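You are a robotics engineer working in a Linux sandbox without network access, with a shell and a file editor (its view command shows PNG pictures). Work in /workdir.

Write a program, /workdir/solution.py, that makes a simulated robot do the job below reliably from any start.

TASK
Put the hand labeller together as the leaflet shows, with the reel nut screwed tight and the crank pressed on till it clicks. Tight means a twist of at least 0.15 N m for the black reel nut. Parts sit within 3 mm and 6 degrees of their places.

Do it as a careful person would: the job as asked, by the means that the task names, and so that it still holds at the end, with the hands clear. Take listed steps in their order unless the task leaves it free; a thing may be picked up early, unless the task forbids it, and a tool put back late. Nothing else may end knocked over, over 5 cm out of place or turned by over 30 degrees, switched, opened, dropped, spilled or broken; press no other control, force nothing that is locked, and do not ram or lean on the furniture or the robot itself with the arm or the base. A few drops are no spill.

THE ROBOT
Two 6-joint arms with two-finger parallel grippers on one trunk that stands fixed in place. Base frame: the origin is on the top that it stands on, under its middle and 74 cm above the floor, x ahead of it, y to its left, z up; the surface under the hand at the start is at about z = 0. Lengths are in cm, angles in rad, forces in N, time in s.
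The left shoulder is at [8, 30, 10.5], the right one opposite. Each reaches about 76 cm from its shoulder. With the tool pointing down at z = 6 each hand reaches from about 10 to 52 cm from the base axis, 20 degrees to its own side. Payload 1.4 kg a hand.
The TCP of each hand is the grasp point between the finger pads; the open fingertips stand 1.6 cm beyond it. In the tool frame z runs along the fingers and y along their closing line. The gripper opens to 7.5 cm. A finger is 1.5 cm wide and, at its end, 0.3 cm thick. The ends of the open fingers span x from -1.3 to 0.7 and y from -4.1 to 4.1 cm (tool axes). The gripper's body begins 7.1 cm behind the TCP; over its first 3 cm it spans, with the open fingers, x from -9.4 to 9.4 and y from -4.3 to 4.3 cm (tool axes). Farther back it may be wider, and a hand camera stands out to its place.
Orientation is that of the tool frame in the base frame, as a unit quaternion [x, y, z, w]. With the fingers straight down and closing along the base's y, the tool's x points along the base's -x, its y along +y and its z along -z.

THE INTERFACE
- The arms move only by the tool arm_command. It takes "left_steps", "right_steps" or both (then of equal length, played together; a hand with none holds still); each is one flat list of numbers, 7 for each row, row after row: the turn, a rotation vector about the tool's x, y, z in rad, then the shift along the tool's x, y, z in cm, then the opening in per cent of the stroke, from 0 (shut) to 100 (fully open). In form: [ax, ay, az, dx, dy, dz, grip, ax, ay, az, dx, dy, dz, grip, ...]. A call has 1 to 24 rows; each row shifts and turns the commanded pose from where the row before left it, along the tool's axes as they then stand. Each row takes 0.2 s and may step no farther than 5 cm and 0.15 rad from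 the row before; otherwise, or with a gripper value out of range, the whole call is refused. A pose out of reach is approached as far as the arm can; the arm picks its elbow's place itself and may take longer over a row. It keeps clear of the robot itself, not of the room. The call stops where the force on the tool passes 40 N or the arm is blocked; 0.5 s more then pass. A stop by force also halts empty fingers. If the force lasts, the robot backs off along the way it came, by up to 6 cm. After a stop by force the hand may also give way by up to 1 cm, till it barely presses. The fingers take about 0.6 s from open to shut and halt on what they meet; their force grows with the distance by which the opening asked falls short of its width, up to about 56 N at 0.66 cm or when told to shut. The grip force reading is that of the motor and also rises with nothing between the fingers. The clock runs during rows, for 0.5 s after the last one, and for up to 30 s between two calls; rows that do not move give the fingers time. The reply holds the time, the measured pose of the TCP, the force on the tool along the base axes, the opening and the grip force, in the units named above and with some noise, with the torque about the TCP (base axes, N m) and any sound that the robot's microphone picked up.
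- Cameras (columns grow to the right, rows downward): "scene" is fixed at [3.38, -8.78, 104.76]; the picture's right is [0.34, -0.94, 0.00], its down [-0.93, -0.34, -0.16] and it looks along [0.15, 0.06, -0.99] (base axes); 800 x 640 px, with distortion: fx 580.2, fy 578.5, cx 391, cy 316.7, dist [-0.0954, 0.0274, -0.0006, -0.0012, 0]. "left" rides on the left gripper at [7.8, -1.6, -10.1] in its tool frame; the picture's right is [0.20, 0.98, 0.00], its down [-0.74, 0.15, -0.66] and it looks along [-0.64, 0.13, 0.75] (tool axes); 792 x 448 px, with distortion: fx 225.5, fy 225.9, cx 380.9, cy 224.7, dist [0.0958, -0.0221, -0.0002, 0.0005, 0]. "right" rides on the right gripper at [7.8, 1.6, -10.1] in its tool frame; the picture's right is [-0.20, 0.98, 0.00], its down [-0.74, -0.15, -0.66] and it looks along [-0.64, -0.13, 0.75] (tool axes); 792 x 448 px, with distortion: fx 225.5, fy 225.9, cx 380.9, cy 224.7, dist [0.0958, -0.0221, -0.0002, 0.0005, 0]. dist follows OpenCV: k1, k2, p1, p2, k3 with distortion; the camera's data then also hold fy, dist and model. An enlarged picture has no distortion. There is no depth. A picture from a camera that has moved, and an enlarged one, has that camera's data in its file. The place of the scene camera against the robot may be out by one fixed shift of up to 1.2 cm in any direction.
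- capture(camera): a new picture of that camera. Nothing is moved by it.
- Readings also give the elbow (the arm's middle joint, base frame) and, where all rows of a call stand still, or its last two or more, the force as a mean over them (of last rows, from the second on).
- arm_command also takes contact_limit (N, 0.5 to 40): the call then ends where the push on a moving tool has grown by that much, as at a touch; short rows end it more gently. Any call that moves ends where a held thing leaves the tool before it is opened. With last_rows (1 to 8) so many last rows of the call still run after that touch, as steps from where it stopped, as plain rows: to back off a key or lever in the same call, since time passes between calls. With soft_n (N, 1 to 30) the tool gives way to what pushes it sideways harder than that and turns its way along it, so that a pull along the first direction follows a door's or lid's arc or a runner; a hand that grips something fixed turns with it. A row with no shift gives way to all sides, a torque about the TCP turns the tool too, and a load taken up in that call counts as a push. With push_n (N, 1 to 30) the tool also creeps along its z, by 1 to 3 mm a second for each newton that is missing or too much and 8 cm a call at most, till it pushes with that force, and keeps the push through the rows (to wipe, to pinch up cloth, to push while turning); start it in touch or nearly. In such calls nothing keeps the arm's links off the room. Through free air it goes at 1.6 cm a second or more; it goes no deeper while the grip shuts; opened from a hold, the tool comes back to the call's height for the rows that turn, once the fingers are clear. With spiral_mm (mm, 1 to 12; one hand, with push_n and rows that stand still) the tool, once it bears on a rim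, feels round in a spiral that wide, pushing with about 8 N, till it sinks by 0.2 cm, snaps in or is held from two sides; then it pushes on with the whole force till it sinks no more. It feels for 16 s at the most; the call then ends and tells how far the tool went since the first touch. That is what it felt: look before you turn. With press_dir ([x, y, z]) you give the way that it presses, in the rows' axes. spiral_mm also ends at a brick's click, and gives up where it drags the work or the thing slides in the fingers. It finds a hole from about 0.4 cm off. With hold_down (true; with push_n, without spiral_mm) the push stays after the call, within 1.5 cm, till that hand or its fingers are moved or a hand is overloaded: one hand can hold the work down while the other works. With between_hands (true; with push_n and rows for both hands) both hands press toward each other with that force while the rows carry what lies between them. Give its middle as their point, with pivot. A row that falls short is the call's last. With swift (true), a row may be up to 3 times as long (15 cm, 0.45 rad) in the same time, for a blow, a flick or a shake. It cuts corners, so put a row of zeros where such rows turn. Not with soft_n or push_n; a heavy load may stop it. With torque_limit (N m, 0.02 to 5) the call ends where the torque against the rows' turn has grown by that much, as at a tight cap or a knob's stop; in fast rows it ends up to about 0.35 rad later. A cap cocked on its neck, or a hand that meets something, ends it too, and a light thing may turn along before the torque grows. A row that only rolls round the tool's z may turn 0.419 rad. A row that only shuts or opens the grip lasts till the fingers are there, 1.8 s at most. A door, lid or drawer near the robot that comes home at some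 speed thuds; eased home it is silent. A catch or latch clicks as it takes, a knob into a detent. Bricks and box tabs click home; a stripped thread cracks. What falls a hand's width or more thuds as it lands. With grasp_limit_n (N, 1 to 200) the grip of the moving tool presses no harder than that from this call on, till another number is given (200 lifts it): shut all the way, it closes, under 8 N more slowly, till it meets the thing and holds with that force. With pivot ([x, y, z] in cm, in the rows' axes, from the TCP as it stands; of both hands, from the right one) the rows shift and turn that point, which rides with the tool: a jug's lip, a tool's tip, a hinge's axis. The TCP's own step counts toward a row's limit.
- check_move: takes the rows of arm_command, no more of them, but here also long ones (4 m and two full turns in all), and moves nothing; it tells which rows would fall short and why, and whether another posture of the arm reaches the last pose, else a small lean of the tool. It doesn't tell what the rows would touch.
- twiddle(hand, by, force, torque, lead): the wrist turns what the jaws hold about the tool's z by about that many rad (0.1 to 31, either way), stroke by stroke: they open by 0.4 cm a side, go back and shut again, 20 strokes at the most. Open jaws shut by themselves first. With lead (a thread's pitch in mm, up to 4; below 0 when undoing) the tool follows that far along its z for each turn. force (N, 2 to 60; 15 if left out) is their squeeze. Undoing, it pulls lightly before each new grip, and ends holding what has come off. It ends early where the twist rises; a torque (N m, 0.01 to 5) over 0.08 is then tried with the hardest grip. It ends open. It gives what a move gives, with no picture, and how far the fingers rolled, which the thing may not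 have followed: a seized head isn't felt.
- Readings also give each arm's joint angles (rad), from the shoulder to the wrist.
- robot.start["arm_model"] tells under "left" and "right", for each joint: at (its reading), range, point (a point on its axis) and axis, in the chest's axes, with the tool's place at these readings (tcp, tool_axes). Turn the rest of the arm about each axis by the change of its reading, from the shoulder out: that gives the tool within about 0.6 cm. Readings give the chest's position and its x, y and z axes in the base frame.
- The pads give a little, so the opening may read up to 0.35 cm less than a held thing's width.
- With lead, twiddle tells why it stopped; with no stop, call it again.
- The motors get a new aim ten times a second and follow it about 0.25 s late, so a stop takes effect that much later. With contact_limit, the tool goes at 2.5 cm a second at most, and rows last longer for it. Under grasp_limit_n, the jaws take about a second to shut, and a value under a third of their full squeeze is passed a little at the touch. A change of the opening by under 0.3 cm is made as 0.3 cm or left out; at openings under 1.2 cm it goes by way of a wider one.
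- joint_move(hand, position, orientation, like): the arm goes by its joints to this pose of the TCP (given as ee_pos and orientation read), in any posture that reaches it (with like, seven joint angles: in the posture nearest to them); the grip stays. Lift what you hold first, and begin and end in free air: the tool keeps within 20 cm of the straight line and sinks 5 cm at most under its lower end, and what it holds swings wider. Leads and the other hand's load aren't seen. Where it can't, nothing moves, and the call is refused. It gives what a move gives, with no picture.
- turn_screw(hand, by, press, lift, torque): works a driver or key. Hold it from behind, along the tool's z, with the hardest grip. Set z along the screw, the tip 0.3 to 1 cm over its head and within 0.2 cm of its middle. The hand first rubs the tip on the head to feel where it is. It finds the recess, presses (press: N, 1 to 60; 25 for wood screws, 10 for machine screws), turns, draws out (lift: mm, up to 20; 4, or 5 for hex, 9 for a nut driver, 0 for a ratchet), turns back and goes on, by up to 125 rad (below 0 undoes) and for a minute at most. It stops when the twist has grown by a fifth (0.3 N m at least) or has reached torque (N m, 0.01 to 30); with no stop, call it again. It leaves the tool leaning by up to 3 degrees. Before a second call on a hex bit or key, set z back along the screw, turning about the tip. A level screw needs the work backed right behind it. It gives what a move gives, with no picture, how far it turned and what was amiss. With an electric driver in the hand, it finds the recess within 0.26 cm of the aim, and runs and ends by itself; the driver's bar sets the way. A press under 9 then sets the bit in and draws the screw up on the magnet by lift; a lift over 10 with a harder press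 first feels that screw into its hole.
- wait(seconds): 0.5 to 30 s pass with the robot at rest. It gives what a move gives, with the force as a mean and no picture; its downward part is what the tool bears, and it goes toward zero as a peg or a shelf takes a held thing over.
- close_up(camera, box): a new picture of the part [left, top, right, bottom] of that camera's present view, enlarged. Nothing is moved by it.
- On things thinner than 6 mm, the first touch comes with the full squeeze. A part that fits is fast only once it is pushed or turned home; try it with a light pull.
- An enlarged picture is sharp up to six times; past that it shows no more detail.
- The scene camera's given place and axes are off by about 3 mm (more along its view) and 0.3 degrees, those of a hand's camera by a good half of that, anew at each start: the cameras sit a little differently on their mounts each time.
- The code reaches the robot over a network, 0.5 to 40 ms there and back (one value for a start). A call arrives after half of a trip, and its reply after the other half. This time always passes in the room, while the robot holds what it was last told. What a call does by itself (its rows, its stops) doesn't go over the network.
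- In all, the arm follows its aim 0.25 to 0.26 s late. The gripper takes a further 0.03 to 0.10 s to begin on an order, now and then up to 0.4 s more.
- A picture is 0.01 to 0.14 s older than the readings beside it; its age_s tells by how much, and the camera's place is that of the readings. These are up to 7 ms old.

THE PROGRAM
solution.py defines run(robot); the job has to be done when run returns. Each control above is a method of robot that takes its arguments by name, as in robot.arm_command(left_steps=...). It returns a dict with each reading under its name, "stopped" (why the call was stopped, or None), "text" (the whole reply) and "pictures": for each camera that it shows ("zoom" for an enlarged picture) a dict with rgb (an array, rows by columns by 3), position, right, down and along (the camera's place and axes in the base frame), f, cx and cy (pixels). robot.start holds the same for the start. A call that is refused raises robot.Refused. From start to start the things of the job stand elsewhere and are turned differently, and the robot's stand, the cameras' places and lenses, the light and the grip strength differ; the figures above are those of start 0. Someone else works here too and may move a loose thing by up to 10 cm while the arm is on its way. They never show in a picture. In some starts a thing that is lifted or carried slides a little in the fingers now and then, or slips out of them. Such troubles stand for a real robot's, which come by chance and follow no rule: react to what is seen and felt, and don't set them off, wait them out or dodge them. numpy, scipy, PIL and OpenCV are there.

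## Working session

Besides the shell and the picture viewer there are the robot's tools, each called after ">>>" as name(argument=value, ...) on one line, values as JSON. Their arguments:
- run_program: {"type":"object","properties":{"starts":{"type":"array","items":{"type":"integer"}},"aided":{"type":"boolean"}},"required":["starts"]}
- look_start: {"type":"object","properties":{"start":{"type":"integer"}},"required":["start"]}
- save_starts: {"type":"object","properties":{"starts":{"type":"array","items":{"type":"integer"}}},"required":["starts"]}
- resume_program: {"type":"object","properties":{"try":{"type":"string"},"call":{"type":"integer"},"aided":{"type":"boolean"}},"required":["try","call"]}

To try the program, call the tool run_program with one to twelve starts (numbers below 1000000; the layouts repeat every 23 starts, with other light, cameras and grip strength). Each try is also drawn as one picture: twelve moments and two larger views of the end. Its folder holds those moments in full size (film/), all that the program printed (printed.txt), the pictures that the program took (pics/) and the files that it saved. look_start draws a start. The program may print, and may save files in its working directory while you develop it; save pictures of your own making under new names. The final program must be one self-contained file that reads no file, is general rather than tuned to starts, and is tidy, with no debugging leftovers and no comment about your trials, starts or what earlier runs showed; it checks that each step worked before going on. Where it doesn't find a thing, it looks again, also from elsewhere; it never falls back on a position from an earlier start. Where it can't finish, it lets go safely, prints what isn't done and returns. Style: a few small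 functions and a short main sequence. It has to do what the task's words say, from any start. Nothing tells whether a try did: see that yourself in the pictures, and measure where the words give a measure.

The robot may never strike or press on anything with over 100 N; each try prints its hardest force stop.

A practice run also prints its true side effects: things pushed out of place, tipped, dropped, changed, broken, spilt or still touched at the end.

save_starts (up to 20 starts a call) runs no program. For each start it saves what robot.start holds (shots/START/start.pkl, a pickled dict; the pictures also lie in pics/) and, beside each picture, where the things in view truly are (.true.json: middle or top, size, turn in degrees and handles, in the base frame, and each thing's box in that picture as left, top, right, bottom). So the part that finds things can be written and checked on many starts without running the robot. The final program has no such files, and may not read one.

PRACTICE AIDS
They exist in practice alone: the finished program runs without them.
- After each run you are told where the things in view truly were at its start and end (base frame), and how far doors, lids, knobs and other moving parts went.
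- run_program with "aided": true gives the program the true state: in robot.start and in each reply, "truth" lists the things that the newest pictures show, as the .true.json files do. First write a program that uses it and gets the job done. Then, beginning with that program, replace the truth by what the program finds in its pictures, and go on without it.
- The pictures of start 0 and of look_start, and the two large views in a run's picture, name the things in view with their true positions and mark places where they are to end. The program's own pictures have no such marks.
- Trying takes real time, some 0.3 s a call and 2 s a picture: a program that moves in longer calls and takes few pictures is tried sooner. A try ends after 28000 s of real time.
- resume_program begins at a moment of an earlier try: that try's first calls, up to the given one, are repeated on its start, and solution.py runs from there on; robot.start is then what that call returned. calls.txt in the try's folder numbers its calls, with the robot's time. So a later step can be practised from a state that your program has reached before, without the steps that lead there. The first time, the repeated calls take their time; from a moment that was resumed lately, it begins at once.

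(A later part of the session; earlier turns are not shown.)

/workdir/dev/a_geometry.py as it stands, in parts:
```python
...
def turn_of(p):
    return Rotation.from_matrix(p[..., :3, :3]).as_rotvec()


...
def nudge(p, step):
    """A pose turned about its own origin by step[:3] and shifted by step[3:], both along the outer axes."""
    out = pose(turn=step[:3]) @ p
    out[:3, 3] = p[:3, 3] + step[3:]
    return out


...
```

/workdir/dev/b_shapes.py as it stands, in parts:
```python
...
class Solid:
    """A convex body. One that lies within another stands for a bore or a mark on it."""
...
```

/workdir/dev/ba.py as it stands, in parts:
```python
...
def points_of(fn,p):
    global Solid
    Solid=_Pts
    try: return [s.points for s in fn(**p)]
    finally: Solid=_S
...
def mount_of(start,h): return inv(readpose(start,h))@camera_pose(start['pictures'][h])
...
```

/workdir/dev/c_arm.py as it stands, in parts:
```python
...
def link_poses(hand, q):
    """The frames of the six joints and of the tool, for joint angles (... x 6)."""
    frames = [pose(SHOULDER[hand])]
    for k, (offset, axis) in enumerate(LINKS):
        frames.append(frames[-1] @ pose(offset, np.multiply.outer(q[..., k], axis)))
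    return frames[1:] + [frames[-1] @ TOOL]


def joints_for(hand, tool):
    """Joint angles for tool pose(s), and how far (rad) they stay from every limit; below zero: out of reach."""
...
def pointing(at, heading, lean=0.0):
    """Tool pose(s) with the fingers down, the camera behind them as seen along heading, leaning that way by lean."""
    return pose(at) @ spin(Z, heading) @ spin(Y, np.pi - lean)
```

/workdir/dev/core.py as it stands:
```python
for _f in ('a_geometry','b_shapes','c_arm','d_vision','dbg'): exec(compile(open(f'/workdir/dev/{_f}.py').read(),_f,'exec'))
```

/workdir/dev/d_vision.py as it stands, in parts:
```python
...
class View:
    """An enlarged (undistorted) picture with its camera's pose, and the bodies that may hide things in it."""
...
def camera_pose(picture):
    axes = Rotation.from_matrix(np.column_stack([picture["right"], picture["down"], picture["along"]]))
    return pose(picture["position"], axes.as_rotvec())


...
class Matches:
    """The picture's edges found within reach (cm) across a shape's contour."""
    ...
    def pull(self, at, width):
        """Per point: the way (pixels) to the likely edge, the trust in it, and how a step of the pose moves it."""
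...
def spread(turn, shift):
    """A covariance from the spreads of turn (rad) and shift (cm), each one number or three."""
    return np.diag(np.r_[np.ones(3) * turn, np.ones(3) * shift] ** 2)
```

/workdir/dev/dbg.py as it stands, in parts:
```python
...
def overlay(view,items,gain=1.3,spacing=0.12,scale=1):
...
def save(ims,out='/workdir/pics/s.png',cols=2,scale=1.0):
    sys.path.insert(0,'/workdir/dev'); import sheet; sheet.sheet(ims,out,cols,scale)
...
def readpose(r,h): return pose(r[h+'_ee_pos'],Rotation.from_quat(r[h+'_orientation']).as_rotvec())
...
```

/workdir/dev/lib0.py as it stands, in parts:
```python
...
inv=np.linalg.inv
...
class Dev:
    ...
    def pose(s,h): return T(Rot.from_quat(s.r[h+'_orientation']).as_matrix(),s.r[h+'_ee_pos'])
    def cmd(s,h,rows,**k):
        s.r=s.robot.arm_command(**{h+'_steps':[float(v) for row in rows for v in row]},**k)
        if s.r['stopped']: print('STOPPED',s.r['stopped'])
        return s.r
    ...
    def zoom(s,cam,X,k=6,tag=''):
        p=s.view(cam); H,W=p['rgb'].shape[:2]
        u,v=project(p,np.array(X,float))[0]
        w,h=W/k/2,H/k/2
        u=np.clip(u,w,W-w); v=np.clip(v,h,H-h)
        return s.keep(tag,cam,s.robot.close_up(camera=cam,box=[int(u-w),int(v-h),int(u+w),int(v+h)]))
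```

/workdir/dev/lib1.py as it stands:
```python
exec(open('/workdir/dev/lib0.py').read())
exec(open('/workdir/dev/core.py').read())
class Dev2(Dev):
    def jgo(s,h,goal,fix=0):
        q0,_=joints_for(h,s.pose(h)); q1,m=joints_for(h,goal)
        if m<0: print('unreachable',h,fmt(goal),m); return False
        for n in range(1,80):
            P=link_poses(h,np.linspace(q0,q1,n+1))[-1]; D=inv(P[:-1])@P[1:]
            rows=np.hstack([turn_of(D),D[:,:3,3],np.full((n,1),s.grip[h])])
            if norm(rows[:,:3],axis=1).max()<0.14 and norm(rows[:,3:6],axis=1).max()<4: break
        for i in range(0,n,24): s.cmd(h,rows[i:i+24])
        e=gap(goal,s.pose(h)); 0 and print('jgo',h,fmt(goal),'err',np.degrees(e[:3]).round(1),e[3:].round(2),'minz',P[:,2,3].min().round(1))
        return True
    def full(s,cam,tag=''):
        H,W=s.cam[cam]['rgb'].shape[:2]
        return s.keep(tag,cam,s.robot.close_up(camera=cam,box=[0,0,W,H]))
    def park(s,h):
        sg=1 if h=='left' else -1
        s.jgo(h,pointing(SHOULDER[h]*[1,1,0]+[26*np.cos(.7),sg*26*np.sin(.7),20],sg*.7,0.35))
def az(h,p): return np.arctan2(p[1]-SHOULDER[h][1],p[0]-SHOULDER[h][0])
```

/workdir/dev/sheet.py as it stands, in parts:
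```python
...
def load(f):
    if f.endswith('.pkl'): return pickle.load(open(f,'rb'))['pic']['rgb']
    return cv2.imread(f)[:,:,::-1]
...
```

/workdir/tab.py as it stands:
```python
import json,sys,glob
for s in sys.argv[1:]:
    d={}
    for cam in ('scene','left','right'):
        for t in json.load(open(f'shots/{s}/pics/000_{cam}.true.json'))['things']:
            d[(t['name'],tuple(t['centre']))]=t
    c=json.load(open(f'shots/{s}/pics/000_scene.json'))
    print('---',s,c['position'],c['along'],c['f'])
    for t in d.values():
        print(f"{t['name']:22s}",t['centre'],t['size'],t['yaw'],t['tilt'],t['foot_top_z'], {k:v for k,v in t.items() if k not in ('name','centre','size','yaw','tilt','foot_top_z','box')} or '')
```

View /workdir/pics/s.png

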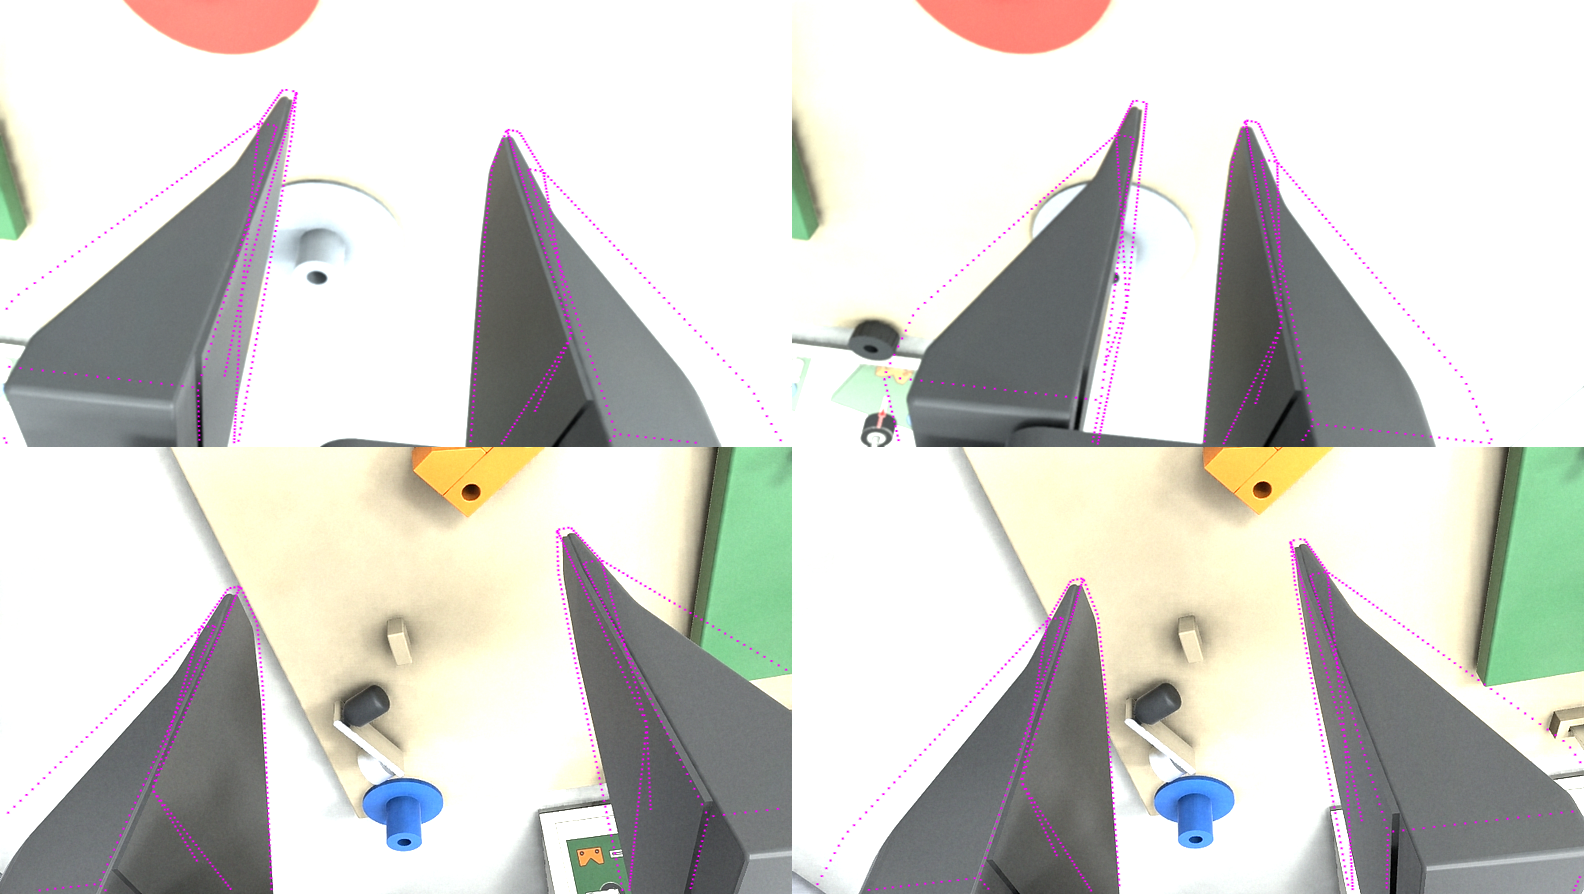

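```bash
cd /workdir; cat > /tmp/f2.py <<'E'
exec(open('/workdir/dev/ba.py').read())
for run in sorted(glob.glob('runs/006*')):
  st=ld(run+'/start.pkl')
  for f in sorted(glob.glob(run+'/p00[0-7]*')):
    d=ld(f); h=d['cam']; T=readpose(d['read'],h); C=inv(T)@camera_pose(d['pic']); M=mount_of(st,h); R=inv(M)@C
    print(run[-6:],h,R[:3,3].round(3),np.degrees(turn_of(R)).round(2),d['pic']['cx'],d['pic']['cy'],d['pic']['f'],d['pic'].get('age_s'))
print({k:v for k,v in d['pic'].items() if k!='rgb'},d['read']['right_ee_pos'],d['read']['right_orientation'])
print({k:v for k,v in st['pictures']['right'].items() if k!='rgb'})
E
python3 /tmp/f2.py; ls runs/006_start2/pics | head -5; cat runs/006_start2/pics/*004*.json | head -c 1500
```

```text
start1 left [ 0.03  -0.032  0.011] [-0.17  0.05 -0.08] 397.2 207.4 594.8 0.044
start1 left [0.03  0.001 0.01 ] [-0.07  0.03 -0.15] 397.2 207.4 594.8 0.046
start1 left [ 0.009 -0.042  0.038] [-0.11  0.07 -0.08] 397.2 207.4 594.8 0.027
start1 left [ 0.013 -0.036  0.043] [-0.08  0.05 -0.06] 397.2 207.4 594.8 0.052
start1 right [ 0.023 -0.006  0.014] [ 0.01 -0.16  0.05] 399.7 215.1 594.8 0.041
start1 right [ 0.031 -0.018  0.01 ] [-0.02 -0.15  0.1 ] 399.7 215.1 594.8 0.022
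start1 right [-0.01   0.003 -0.016] [ 0.03 -0.04 -0.05] 399.7 215.1 594.8 0.037
start1 right [ 0.076 -0.001 -0.012] [ 0.02 -0.14  0.08] 399.7 215.1 594.8 0.038
start2 left [ 0.01  -0.022 -0.026] [-0.1  -0.02 -0.07] 398.4 210.0 594.8 0.038
start2 left [-0.015 -0.017 -0.024] [-0.1   0.04 -0.01] 398.4 210.0 594.8 0.024
start2 left [-0.015 -0.017 -0.024] [-0.06 -0.    0.04] 398.4 210.0 594.8 0.019
start2 left [-0.003 -0.033 -0.017] [-0.17 -0.04  0.05] 398.4 210.0 594.8 0.047
start2 right [-0.003  0.044 -0.017] [ 0.03 -0.06 -0.07] 394.8 208.8 591.4 0.037
start2 right [0.001 0.007 0.015] [-0.01 -0.06  0.05] 394.8 208.8 591.4 0.022
start2 right [-0.019 -0.011  0.007] [-0.09  0.05 -0.01] 394.8 208.8 591.4 0.05
start2 right [ 0.003 -0.007  0.01 ] [-0.08 -0.01  0.06] 394.8 208.8 591.4 0.035
start3 left [ 0.038  0.003 -0.004] [0.09 0.03 0.09] 396.1 210.0 594.8 0.123
start3 left [ 0.017 -0.015  0.021] [ 0.09 -0.05  0.05] 396.1 210.0 594.8 0.113
start3 left [ 0.023 -0.014 -0.02 ] [0.05 0.01 0.09] 396.1 210.0 594.8 0.114
start3 left [ 0.023 -0.014 -0.02 ] [ 0.06 -0.    0.1 ] 396.1 210.0 594.8 0.138
start3 right [-0.     0.    -0.012] [ 0.03 -0.    0.03] 401.9 208.8 591.4 0.131
start3 right [-0.008  0.009 -0.004] [0.06 0.01 0.02] 401.9 208.8 591.4 0.122
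start3 right [-0.002  0.011 -0.003] [ 0.07 -0.05  0.1 ] 401.9 208.8 591.4 0.122
start3 right [0.008 0.024 0.017] [0.04 0.03 0.14] 401.9 208.8 591.4 0.133
start5 left [ 0.057  0.01  -0.032] [-0.07 -0.06 -0.12] 394.8 208.8 591.4 0.021
start5 left [ 0.02   0.004 -0.047] [-0.06  0.01 -0.09] 394.8 208.8 591.4 0.035
start5 left [ 0.022 -0.01  -0.046] [-0.05 -0.02 -0.06] 394.8 208.8 591.4 0.04
start5 left [ 0.032 -0.008 -0.044] [-0.05 -0.03 -0.06] 394.8 208.8 591.4 0.022
start5 right [ 0.005 -0.016 -0.027] [-0.07 -0.01  0.14] 403.2 210.0 594.8 0.037
start5 right [-0.013 -0.021 -0.038] [-0.09  0.04  0.14] 403.2 210.0 594.8 0.019
start5 right [-0.017 -0.016 -0.03 ] [-0.05  0.09  0.1 ] 403.2 210.0 594.8 0.023
start5 right [-0.015 -0.009 -0.024] [-0.04  0.08  0.07] 403.2 210.0 594.8 0.038
{'position': array([ 16.25, -25.33,  23.17]), 'right': array([0.202, 0.979, 0.001]), 'down': array([ 0.741, -0.154,  0.654]), 'along': array([ 0.641, -0.132, -0.756]), 'f': 594.8, 'cx': 403.2, 'cy': 210.0, 'age_s': 0.038} [24.0, -27.05, 12.96] [0.0, 1.0, 0.0, -0.002]
{'position': array([ 32.11, -28.05,  23.23]), 'right': array([0.206, 0.979, 0.007]), 'down': array([ 0.734, -0.159,  0.66 ]), 'along': array([ 0.647, -0.131, -0.751]), 'f': 225.5, 'cx': 380.9, 'cy': 224.7, 'fy': 225.9, 'dist': array([ 0.096, -0.022, -0.   ,  0.001,  0.   ]), 'model': 'radial', 'age_s': 0.047}
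000_left.json
000_left.png
000_right.json
000_right.png
000_scene.json
{"position": [16.25, 25.52, 23.14], "right": [-0.1978, 0.9803, -0.0009], "down": [0.7393, 0.1498, 0.6565], "along": [0.6436, 0.1291, -0.7544], "f": 594.8, "cx": 398.4, "cy": 210.0, "age_s": 0.038}
```

```bash
cd /workdir; cat > dev/fit_finger.py <<'E'
exec(open('/workdir/dev/ba.py').read())
P=dict(zt=1.55,xa=-.45,xb=.7,xc=1.1,t0=.2,zk=-1.3,tk=.55,zr=-5.6,tr=2.2,te=2.2,ze=-6.3,xd=-1.5,zd=0.3,xe=-5.2,w=0.,dw=0.)
def finger(w,zt,xa,xb,xc,t0,zk,tk,zr,tr,te,ze,xd,zd,xe,dw):
    out=[]; zc=-5.4
    fx=lambda z: xb+(xc-xb)*(zt-z)/(zt-zc)
    bx=lambda z: xd+(xe-xd)*(zd-z)/(zd-zc)
    for s in (1,-1):
        tip=[(xa,0,zt),(xb,0,zt),(xa,t0,zt),(xb,t0,zt),(fx(zk),tk,zk),(xd,0,zd),(xd,t0,zd),(xc,0,zc),(xe,0,zc),(bx(zk),tk,zk)]
        root=[(fx(zk),tk,zk),(fx(zk),0.2,zk),(fx(zr),tr,zr),(fx(ze),te,ze),(fx(ze),0.2,ze),(bx(zk)+.3,0.2,zk),(bx(zk)+.3,tk,zk),(bx(ze)+.5,te,ze),(bx(ze)+.5,0.2,ze)]
        out+=[Solid([(x,s*((w+dw)/2+y),z) for x,y,z in pts]) for pts in (tip,root)]
    return out
groups=[]
for run in sorted(glob.glob('runs/006*')):
  st=ld(run+'/start.pkl')
  for h in HANDS:
    ds=[d for d in map(ld,sorted(glob.glob(run+'/p00[0-7]*'))) if d['cam']==h]
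    groups.append(dict(views=[(View(d['pic'],mount_of(st,h)),d['read'][h+'_width']) for d in ds],at=np.eye(4),name=run[-6:]+h))
piv=pose([7.8,0,-10.1])
K=np.eye(6); K[3:,:3]=np.cross([7.8,0,-10.1],np.eye(3)).T
cov=K@spread(0.003,0.15)@K.T
free=['zt','xa','xb','xc','t0','zk','tk','zr','tr','te','xd','zd','xe','dw']; p=dict(P); ps=np.array([.03,.2,.05,.3,.2,1,.3,.5,.5,.5,.3,.5,.5,.05])
for reach in (.4,.3,.2,.15,.1,.1,.07,.07,.05,.05):
    H=np.diag(1/ps**2); b=np.array([P[k]-p[k] for k in free])/ps**2; sc=[]
    for g in groups:
        for it in range(2):
            A=np.zeros((6+len(free),)*2); c=np.zeros(len(A)); A[:6,:6]=inv(cov); c[:6]=A[:6,:6]@gap(g['at'],np.eye(4))
            for v,w in g['views']:
                pp={**p,'w':w}; shape=finger(**pp); P0=points_of(finger,pp); off=np.cumsum([0]+[len(a) for a in P0]); P0=np.vstack(P0)
                D=np.stack([(np.vstack(points_of(finger,{**pp,k:p[k]+1e-3}))-P0)/1e-3 for k in free],-1)
                m=Matches(v,shape,g['at'],reach,0.15); own,ends,share=v.last
                miss,trust,J=m.pull(g['at'],2.5); sc.append(m.pull(g['at'],.8)[1].mean())
                dP=D[off[own]+ends[:,0]]*(1-share)[:,None,None]+D[off[own]+ends[:,1]]*share[:,None,None]
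                J=np.hstack([J,np.einsum('ni,nik->nk',J[:,3:]@g['at'][:3,:3],dP)])
                W=J.T*(0.1*trust/(1.5*m.stride)**2); A+=W@J; c+=W@miss
            if it==0: g['at']=nudge(g['at'],np.linalg.solve(A[:6,:6],c[:6]))
        Kk=A[6:,:6]@inv(A[:6,:6]); H+=A[6:,6:]-Kk@A[:6,6:]; b+=c[6:]-Kk@c[:6]; g['A']=A;g['c']=c
    d=np.linalg.solve(H,b)
    for k,x in zip(free,d): p[k]+=x
    for g in groups: g['at']=nudge(g['at'],np.linalg.solve(g['A'][:6,:6],g['c'][:6]-g['A'][:6,6:]@d))
    print(np.mean(sc).round(2),' '.join(f'{k}={p[k]:.2f}' for k in free))
for g in groups: print(g['name'],fmt(g['at']),np.sqrt(np.diag(inv(g['A'][:6,:6]))).round(4))
save([overlay(v,[(finger(**{**p,'w':w}),g['at'])],gain=1.6) for g in groups[2:4] for v,w in g['views'][:2]])
E
python3 dev/fit_finger.py
```

```text
0.31 zt=1.55 xa=-0.57 xb=0.71 xc=0.99 t0=0.18 zk=-1.09 tk=0.53 zr=-5.54 tr=2.21 te=2.27 xd=-1.63 zd=0.52 xe=-5.31 dw=0.01
0.39 zt=1.59 xa=-0.56 xb=0.68 xc=1.01 t0=0.23 zk=-0.96 tk=0.54 zr=-5.55 tr=2.22 te=2.28 xd=-1.63 zd=0.48 xe=-5.28 dw=0.02
0.4 zt=1.62 xa=-0.56 xb=0.66 xc=1.03 t0=0.25 zk=-0.92 tk=0.55 zr=-5.64 tr=2.26 te=2.28 xd=-1.66 zd=0.44 xe=-5.28 dw=0.02
0.36 zt=1.65 xa=-0.56 xb=0.66 xc=1.04 t0=0.25 zk=-0.93 tk=0.56 zr=-5.67 tr=2.28 te=2.28 xd=-1.70 zd=0.41 xe=-5.28 dw=0.03
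0.29 zt=1.68 xa=-0.55 xb=0.65 xc=1.04 t0=0.26 zk=-0.95 tk=0.57 zr=-5.69 tr=2.29 te=2.29 xd=-1.73 zd=0.37 xe=-5.27 dw=0.03
0.3 zt=1.69 xa=-0.55 xb=0.65 xc=1.04 t0=0.26 zk=-0.98 tk=0.58 zr=-5.72 tr=2.31 te=2.29 xd=-1.74 zd=0.35 xe=-5.26 dw=0.03
0.3 zt=1.69 xa=-0.54 xb=0.65 xc=1.04 t0=0.26 zk=-1.01 tk=0.59 zr=-5.73 tr=2.31 te=2.29 xd=-1.74 zd=0.35 xe=-5.26 dw=0.03
0.3 zt=1.70 xa=-0.54 xb=0.65 xc=1.04 t0=0.26 zk=-1.04 tk=0.60 zr=-5.72 tr=2.32 te=2.29 xd=-1.74 zd=0.35 xe=-5.26 dw=0.03
0.3 zt=1.70 xa=-0.54 xb=0.65 xc=1.04 t0=0.25 zk=-1.06 tk=0.60 zr=-5.71 tr=2.31 te=2.29 xd=-1.74 zd=0.36 xe=-5.26 dw=0.03
0.3 zt=1.70 xa=-0.54 xb=0.65 xc=1.05 t0=0.25 zk=-1.08 tk=0.61 zr=-5.71 tr=2.31 te=2.29 xd=-1.74 zd=0.36 xe=-5.26 dw=0.03
start1left [-0.18 -0.07 -0.25] [-0.4 -0.1 -0. ] [0.001 0.002 0.001 0.007 0.003 0.009]
start1right [-0.18 -0.03 -0.27] [ 0.4  0.1 -0.1] [0.001 0.002 0.001 0.007 0.003 0.008]
start2left [-0.12 -0.05 -0.1 ] [-0.2 -0.1  0.1] [0.001 0.002 0.001 0.007 0.003 0.008]
start2right [ 0.17  0.07 -0.47] [ 0.4 -0.1 -0.1] [0.001 0.002 0.001 0.007 0.003 0.009]
start3left [-0.22  0.16 -0.26] [-0.6 -0.  -0. ] [0.001 0.002 0.001 0.007 0.003 0.009]
start3right [-0.06  0.19 -0.1 ] [ 0.4 -0.  -0.1] [0.001 0.002 0.001 0.007 0.003 0.008]
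start5left [ 0.02 -0.25 -0.23] [-0.4 -0.1  0.2] [0.001 0.002 0.001 0.007 0.003 0.009]
start5right [-0.09  0.16 -0.08] [ 0.5 -0.  -0.2] [0.001 0.002 0.001 0.007 0.003 0.008]
```

View /workdir/pics/s.png

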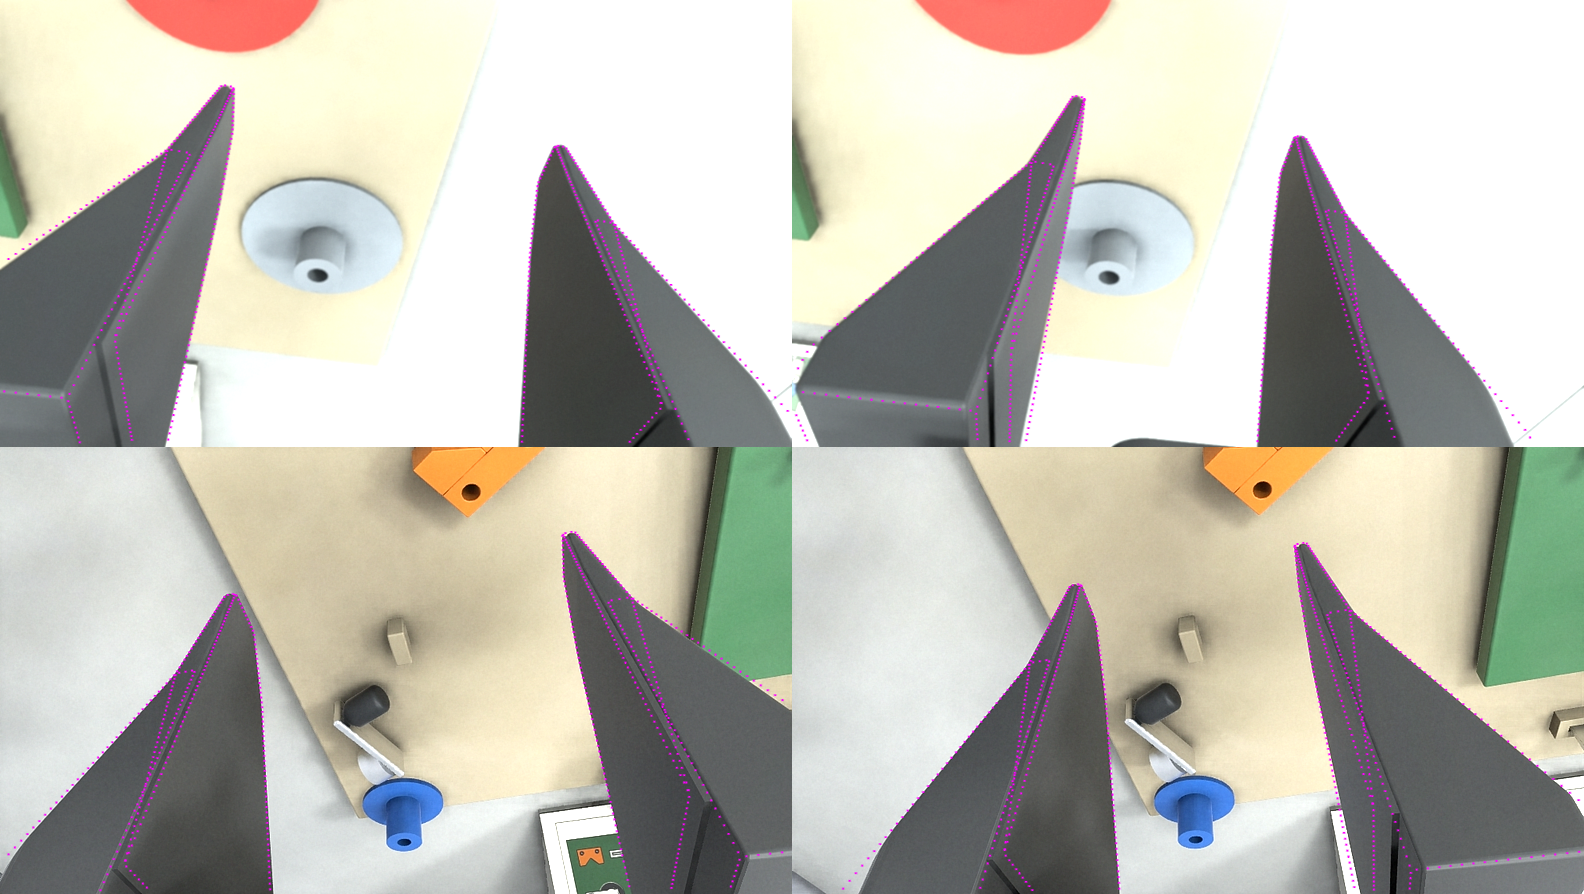

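```bash
cd /workdir; cat > dev/fit_finger.py <<'E'
exec(open('/workdir/dev/ba.py').read())
P=dict(zt=1.5,xa=-.6,xb=.6,xc=1.0,t0=.25,zk=-1.2,tk=.6,xd=-1.8,zd=0.15,xe=-5.3,w=0.,dw=0.,zc=-5.7,tp=.12)
def finger(w,zt,xa,xb,xc,t0,zk,tk,xd,zd,xe,dw,zc,tp):
    out=[]
    fx=lambda z: xb+(xc-xb)*(zt-z)/(zt-zc)
    bx=lambda z: xd+(xe-xd)*(zd-z)/(zd-zc)
    for s in (1,-1):
        pad=[(x,y,z) for x,z in ((xa,zt),(xb,zt),(xc,zc),(xe,zc),(xd,zd)) for y in (0,tp)]
        tip=[(xa+.02,tp,zt),(xb-.02,tp,zt),(xa+.02,t0,zt),(xb-.02,t0,zt),(fx(zk)-.02,tk,zk),(fx(zk)-.02,tp,zk),(xd+.2,tp,zd),(xd+.2,t0,zd),(bx(zk)+.2,tp,zk),(bx(zk)+.2,tk,zk)]
        root=[(fx(zk)-.02,tk,zk),(fx(zk)-.02,tp,zk),(bx(zk)+.3,tp,zk),(bx(zk)+.3,tk,zk)]+[(x,y,z) for x in (xe+.5,xc-.02) for y in (tp,2.3) for z in (-5.9,-6.5)]
        out+=[Solid([(x,s*((w+dw)/2+y),z) for x,y,z in pts],weight=k) for pts,k in ((pad,1),(tip,1),(root,0))]
    return out
groups=[]
for run in sorted(glob.glob('runs/006*')):
  st=ld(run+'/start.pkl')
  for h in HANDS:
    ds=[d for d in map(ld,sorted(glob.glob(run+'/p00[0-7]*'))) if d['cam']==h]
    groups.append(dict(views=[(View(d['pic'],mount_of(st,h)),d['read'][h+'_width']) for d in ds],at=np.eye(4),name=run[-6:]+h))
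K=np.eye(6); K[3:,:3]=np.cross([7.8,0,-10.1],np.eye(3)).T
cov=K@spread(0.002,0.15)@K.T
free=['zt','xa','xb','xc','t0','zk','tk','xd','zd','xe','dw','zc']; p=dict(P); ps=np.ones(len(free))*.5; ps[-2]=.05
for reach in (.4,.3,.2,.15,.1,.1,.1,.07,.07,.07,.07):
    H=np.diag(1/ps**2); b=np.array([P[k]-p[k] for k in free])/ps**2; sc=[]
    for g in groups:
        for it in range(2):
            A=np.zeros((6+len(free),)*2); c=np.zeros(len(A)); A[:6,:6]=inv(cov); c[:6]=A[:6,:6]@gap(g['at'],np.eye(4))
            for v,w in g['views']:
                pp={**p,'w':w}; shape=finger(**pp); P0=points_of(finger,pp); off=np.cumsum([0]+[len(a) for a in P0]); P0=np.vstack(P0)
                D=np.stack([(np.vstack(points_of(finger,{**pp,k:p[k]+1e-3}))-P0)/1e-3 for k in free],-1)
                m=Matches(v,shape,g['at'],reach,0.12); own,ends,share=v.last
                miss,trust,J=m.pull(g['at'],2.5 if reach>.12 else 1.5); sc.append(m.pull(g['at'],.8)[1].mean())
                dP=D[off[own]+ends[:,0]]*(1-share)[:,None,None]+D[off[own]+ends[:,1]]*share[:,None,None]
                J=np.hstack([J,np.einsum('ni,nik->nk',J[:,3:]@g['at'][:3,:3],dP)])
                W=J.T*(0.1*trust/(1.5*m.stride)**2); A+=W@J; c+=W@miss
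            if it==0: g['at']=nudge(g['at'],np.linalg.solve(A[:6,:6],c[:6]))
        Kk=A[6:,:6]@inv(A[:6,:6]); H+=A[6:,6:]-Kk@A[:6,6:]; b+=c[6:]-Kk@c[:6]; g['A']=A;g['c']=c
    d=np.linalg.solve(H,b)
    for k,x in zip(free,d): p[k]+=x
    for g in groups: g['at']=nudge(g['at'],np.linalg.solve(g['A'][:6,:6],g['c'][:6]-g['A'][:6,6:]@d))
    print(np.mean(sc).round(2),' '.join(f'{k}={p[k]:.2f}' for k in free))
for g in groups: print(g['name'],fmt(g['at']),np.sqrt(np.diag(inv(g['A'][:6,:6]))).round(4))
save([overlay(v,[(finger(**{**p,'w':w}),g['at'])],gain=1.6) for g in groups[2:4] for v,w in g['views'][1:3]])
E
python3 dev/fit_finger.py
```

```text
0.33 zt=1.45 xa=-0.73 xb=0.68 xc=1.00 t0=0.18 zk=-1.22 tk=0.60 xd=-1.91 zd=0.14 xe=-5.55 dw=0.02 zc=-5.76
0.34 zt=1.44 xa=-0.71 xb=0.70 xc=1.02 t0=0.17 zk=-1.22 tk=0.58 xd=-1.89 zd=0.13 xe=-5.59 dw=0.03 zc=-5.81
0.35 zt=1.48 xa=-0.67 xb=0.64 xc=1.05 t0=0.19 zk=-1.20 tk=0.59 xd=-1.89 zd=0.10 xe=-5.57 dw=0.03 zc=-5.83
0.33 zt=1.52 xa=-0.63 xb=0.58 xc=1.08 t0=0.22 zk=-1.17 tk=0.60 xd=-1.89 zd=0.09 xe=-5.54 dw=0.03 zc=-5.84
0.29 zt=1.54 xa=-0.61 xb=0.56 xc=1.08 t0=0.24 zk=-1.16 tk=0.60 xd=-1.90 zd=0.08 xe=-5.53 dw=0.03 zc=-5.83
0.3 zt=1.56 xa=-0.60 xb=0.55 xc=1.09 t0=0.26 zk=-1.16 tk=0.60 xd=-1.92 zd=0.07 xe=-5.51 dw=0.03 zc=-5.82
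0.31 zt=1.57 xa=-0.59 xb=0.53 xc=1.09 t0=0.27 zk=-1.15 tk=0.60 xd=-1.93 zd=0.06 xe=-5.48 dw=0.03 zc=-5.82
0.32 zt=1.57 xa=-0.58 xb=0.52 xc=1.09 t0=0.28 zk=-1.15 tk=0.61 xd=-1.94 zd=0.04 xe=-5.45 dw=0.03 zc=-5.81
0.32 zt=1.58 xa=-0.57 xb=0.52 xc=1.09 t0=0.28 zk=-1.14 tk=0.61 xd=-1.95 zd=0.02 xe=-5.42 dw=0.03 zc=-5.80
0.32 zt=1.58 xa=-0.57 xb=0.51 xc=1.09 t0=0.29 zk=-1.14 tk=0.62 xd=-1.96 zd=0.01 xe=-5.40 dw=0.03 zc=-5.80
0.32 zt=1.58 xa=-0.56 xb=0.50 xc=1.10 t0=0.29 zk=-1.14 tk=0.62 xd=-1.97 zd=-0.01 xe=-5.37 dw=0.03 zc=-5.80
start1left [-0.1  -0.06 -0.02] [-0.2  0.   0.1] [0.001 0.002 0.001 0.007 0.003 0.011]
start1right [-0.09 -0.04 -0.05] [ 0.2 -0.  -0.1] [0.001 0.002 0.001 0.007 0.003 0.011]
start2left [ 0.   -0.05  0.01] [-0.1  0.   0.1] [0.001 0.002 0.001 0.006 0.003 0.011]
start2right [ 0.27  0.06 -0.26] [ 0.2 -0.  -0. ] [0.001 0.002 0.001 0.006 0.003 0.009]
start3left [-0.13  0.18 -0.04] [-0.3  0.   0.1] [0.001 0.002 0.001 0.007 0.003 0.011]
start3right [0.03 0.18 0.12] [ 0.1 -0.  -0.1] [0.001 0.002 0.001 0.007 0.003 0.009]
start5left [ 0.01 -0.18  0.06] [-0.1  0.1  0.2] [0.001 0.002 0.001 0.007 0.004 0.012]
start5right [-0.    0.15  0.15] [ 0.2 -0.  -0.1] [0.001 0.002 0.001 0.007 0.003 0.009]
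```

```bash
cd /workdir; python3 dev/sheet.py runs/006_start2/p008* runs/006_start2/p015* -c 2 -s 1 -g 1.0 -o pics/s.png; python3 tab.py 9 11 | cut -c1-150; python3 - <<'E'
exec(open('/workdir/dev/core.py').read())
for q in ([.2,-.7,1.7,.2,0,0],[0,-.9,1.3,.0,0,0],[0,-1.0,1.2,-.2,0,0],[0,-.3,.5,0,0,0]):
    print(q,[f[:3,3].round(0) for f in link_poses('left',np.array(q))])
import json
for s in range(12):
    c=json.load(open(f'shots/{s}/pics/000_scene.json')); print(s,c['position'],c['along'],c['right'])
E
```

```text
--- 9 [0.31, -3.56, 107.24] [0.2105, 0.0064, -0.9776] 682.4
labeller base          [28.0, 13.0, 4.3] [26.0, 15.0, 6.9] -90.0 0 [0.8, 7.7] 
grey reel hub          [40.9, 39.8, 2.1] [8.4, 8.4, 2.6] -90.0 0 [0.8, 3.4] 
ampoule label roll     [42.0, 13.5, 1.9] [5.8, 5.8, 2.2] 173.0 0 [0.8, 3.0] 
red reel cover         [5.1, 15.7, 0.7] [8.4, 8.4, 1.4] -158.0 0 [0.0, 1.4] 
white guide roller     [8.5, 5.8, 1.4] [1.8, 1.7, 2.8] -96.0 0 [0.0, 2.8] 
white guide roller     [13.5, 6.0, 0.9] [1.8, 1.7, 2.8] 90.0 90 [0.0, 1.7] 
steel peel plate       [41.0, 7.0, 2.5] [3.0, 0.3, 3.4] -90.0 0 [0.8, 4.2] 
blue take-up spool     [31.9, -19.2, 2.3] [5.2, 5.2, 2.9] 15.0 0 [0.8, 3.7] 
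black drive drum       [36.6, -4.0, 2.8] [4.4, 4.4, 4.0] 2.0 0 [0.8, 4.8] 
orange ampoule nest    [15.6, -17.7, 1.6] [4.4, 2.9, 1.6] 135.0 0 [0.8, 2.4] 
black reel nut         [35.6, 29.6, 1.5] [2.6, 2.6, 1.3] -135.0 0 [0.8, 2.1] 
crank                  [29.5, -11.8, 2.8] [5.7, 2.2, 4.0] -90.0 0 [0.8, 4.8] 
labeller work board    [30.0, 13.0, 1.0] [66.0, 30.0, 2.0] -90.0 0 [0.0, 2.0] 
labeller leaflet       [57.3, 11.6, 13.3] [42.0, 19.3, 26.5] -91.0 0 [0.0, 26.5] 
--- 11 [3.24, 0.77, 104.83] [0.2296, 0.0024, -0.9733] 742.1
labeller base          [35.4, 3.2, 4.3] [26.0, 15.0, 6.9] 3.0 0 [0.8, 7.7] 
grey reel hub          [48.2, 29.2, 2.1] [8.4, 8.4, 2.6] -161.0 0 [0.8, 3.4] 
ampoule label roll     [34.5, 16.5, 1.9] [5.8, 5.8, 2.2] -90.0 0 [0.8, 3.0] 
red reel cover         [30.4, 28.5, 1.5] [8.4, 8.4, 1.4] 60.0 0 [0.8, 2.2] 
white guide roller     [15.4, -4.7, 1.4] [1.8, 1.7, 2.8] -153.0 0 [0.0, 2.8] 
white guide roller     [20.9, -26.3, 2.2] [1.8, 1.7, 2.8] 39.0 0 [0.8, 3.6] 
steel peel plate       [46.0, -8.0, 2.5] [3.0, 0.3, 3.4] -90.0 0 [0.8, 4.2] 
blue take-up spool     [41.0, -36.2, 2.0] [5.2, 5.2, 2.9] 116.0 13 [-0.2, 4.2] 
black drive drum       [46.9, -21.1, 2.8] [4.4, 4.4, 4.0] -63.0 0 [0.8, 4.8] 
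orange ampoule nest    [22.2, -13.6, 1.6] [4.4, 2.9, 1.6] 175.0 0 [0.8, 2.4] 
black reel nut         [49.7, -10.4, 1.5] [2.6, 2.6, 1.3] 142.0 0 [0.8, 2.1] 
crank                  [33.1, -34.4, 1.7] [5.7, 2.2, 4.0] 118.0 93 [0.5, 2.9] 
labeller work board    [35.0, -2.0, 1.0] [66.0, 30.0, 2.0] -90.0 0 [0.0, 2.0] 
labeller leaflet       [62.5, -2.0, 13.3] [42.0, 19.3, 26.5] -90.0 0 [0.0, 26.5] 
[0.2, -0.7, 1.7, 0.2, 0, 0] [array([ 6., 30., 10.]), array([ 8., 30., 10.]), array([-9., 27., 31.]), array([ 8., 30., 49.]), array([15., 32., 52.]), array([15., 32., 52.]), array([32., 35., 54.])]
[0, -0.9, 1.3, 0.0, 0, 0] [array([ 6., 30., 10.]), array([ 8., 30., 10.]), array([-13.,  30.,  27.]), array([-9., 30., 52.]), array([-6., 30., 59.]), array([-6., 30., 59.]), array([ 5., 30., 72.])]
[0, -1.0, 1.2, -0.2, 0, 0] [array([ 6., 30., 10.]), array([ 8., 30., 10.]), array([-14.,  30.,  25.]), array([-15.,  30.,  50.]), array([-15.,  30.,  57.]), array([-15.,  30.,  57.]), array([-11.,  30.,  74.])]
[0, -0.3, 0.5, 0, 0, 0] [array([ 6., 30., 10.]), array([ 8., 30., 10.]), array([ 0., 30., 36.]), array([-1., 30., 61.]), array([ 1., 30., 68.]), array([ 1., 30., 68.]), array([ 8., 30., 84.])]
0 [3.38, -8.78, 104.76] [0.1499, 0.055, -0.9872] [0.3446, -0.9388, 0.0]
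1 [-1.73, 10.53, 99.21] [0.2306, -0.181, -0.9561] [-0.6176, -0.7865, 0.0]
2 [-0.26, 1.36, 103.48] [0.278, -0.0226, -0.9603] [-0.0812, -0.9967, 0.0]
3 [6.62, 6.64, 105.66] [0.1265, -0.06, -0.9902] [-0.4283, -0.9036, 0.0]
4 [-6.63, 20.88, 135.3] [0.2101, -0.2257, -0.9513] [-0.7318, -0.6815, 0.0]
5 [0.91, -14.95, 101.43] [0.2183, 0.2175, -0.9513] [0.7058, -0.7084, 0.0]
6 [-7.71, -18.55, 106.26] [0.3283, 0.1996, -0.9232] [0.5195, -0.8545, 0.0]
7 [3.88, 0.53, 104.69] [0.1452, 0.0764, -0.9865] [0.4655, -0.8851, 0.0]
8 [-5.71, -14.97, 144.62] [0.2186, 0.0313, -0.9753] [0.1416, -0.9899, 0.0]
9 [0.31, -3.56, 107.24] [0.2105, 0.0064, -0.9776] [0.0306, -0.9995, 0.0]
10 [2.85, 12.8, 103.21] [0.2236, -0.2175, -0.9501] [-0.6972, -0.7168, 0.0]
11 [3.24, 0.77, 104.83] [0.2296, 0.0024, -0.9733] [0.0105, -0.9999, 0.0]
```

View /workdir/pics/s.png

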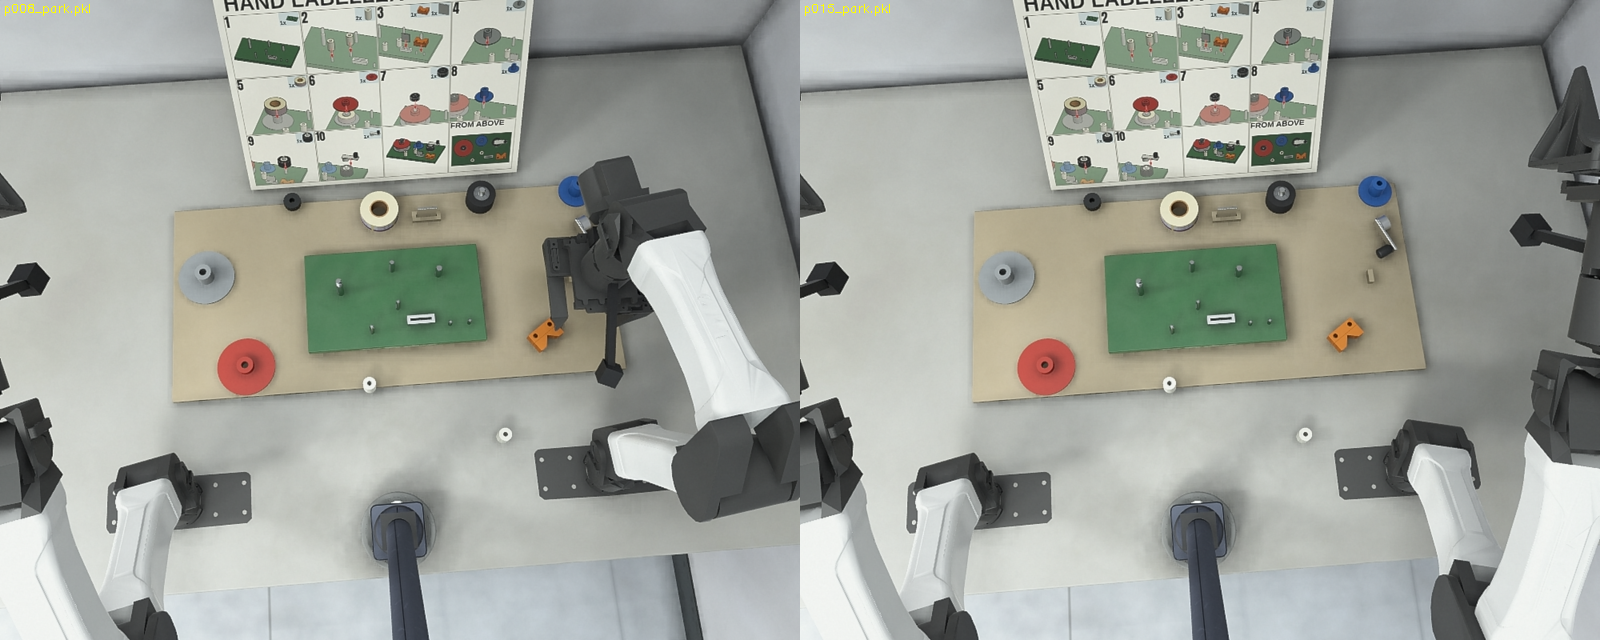

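```bash
cd /workdir
cat > solution.py <<'E'
exec(open('/workdir/dev/lib1.py').read())
def run(robot):
    d=Dev2(robot); pickle.dump(robot.start,open('start.pkl','wb'))
    for h in HANDS:
        s=1 if h=='left' else -1
        d.jgo(h,link_poses(h,np.array([s*0.1,-0.7,1.7,0.2,0,0]))[-1])
    d.full('scene','full')
    for y in (-36,0,36):
        for x in (14,42): d.zoom('scene',[x,y,0],2.5,'tile')
    tr=pickle.load(open('p000_full.pkl','rb'))['truth']
    for t in (tr['things'] if isinstance(tr,dict) else tr):
        if 'leaflet' not in t['name'] and 'board' not in t['name'] and 'labeller base' not in t['name'] and t['centre'][0]>0 and abs(t['centre'][1])<50: d.zoom('scene',t['centre'],6,t['name'].split()[-1])
    rng=np.random.default_rng(0); log=[]
    h='right' if rng.random()<2 and int(abs(robot.start['left_ee_pos'][0])*100)%2 else 'left'
    s=1 if h=='left' else -1
    G=pointing([32,s*6,13],-s*0.75,0.25); d.jgo(h,G); qc=joints_for(h,G)[0]
    for k in range(30):
        dq=rng.normal(size=6)*[.05,.15,.4,1.0][rng.integers(4)]*DEG*np.array([1,1,1,2,2,2])
        D=inv(link_poses(h,qc)[-1])@link_poses(h,qc+dq)[-1]; qc=qc+dq
        r=d.cmd(h,[[*turn_of(D),*D[:3,3],100]]); log.append((qc,joints_for(h,d.pose(h))[0],r[h+'_force'],r['t'],r['text']))
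        if k%5==4: r=d.r=robot.wait(seconds=2); log.append((qc,joints_for(h,d.pose(h))[0],r[h+'_force'],r['t'],r['text']))
    pickle.dump((h,log),open('steps.pkl','wb'))
E
```

```text
(no output)
```

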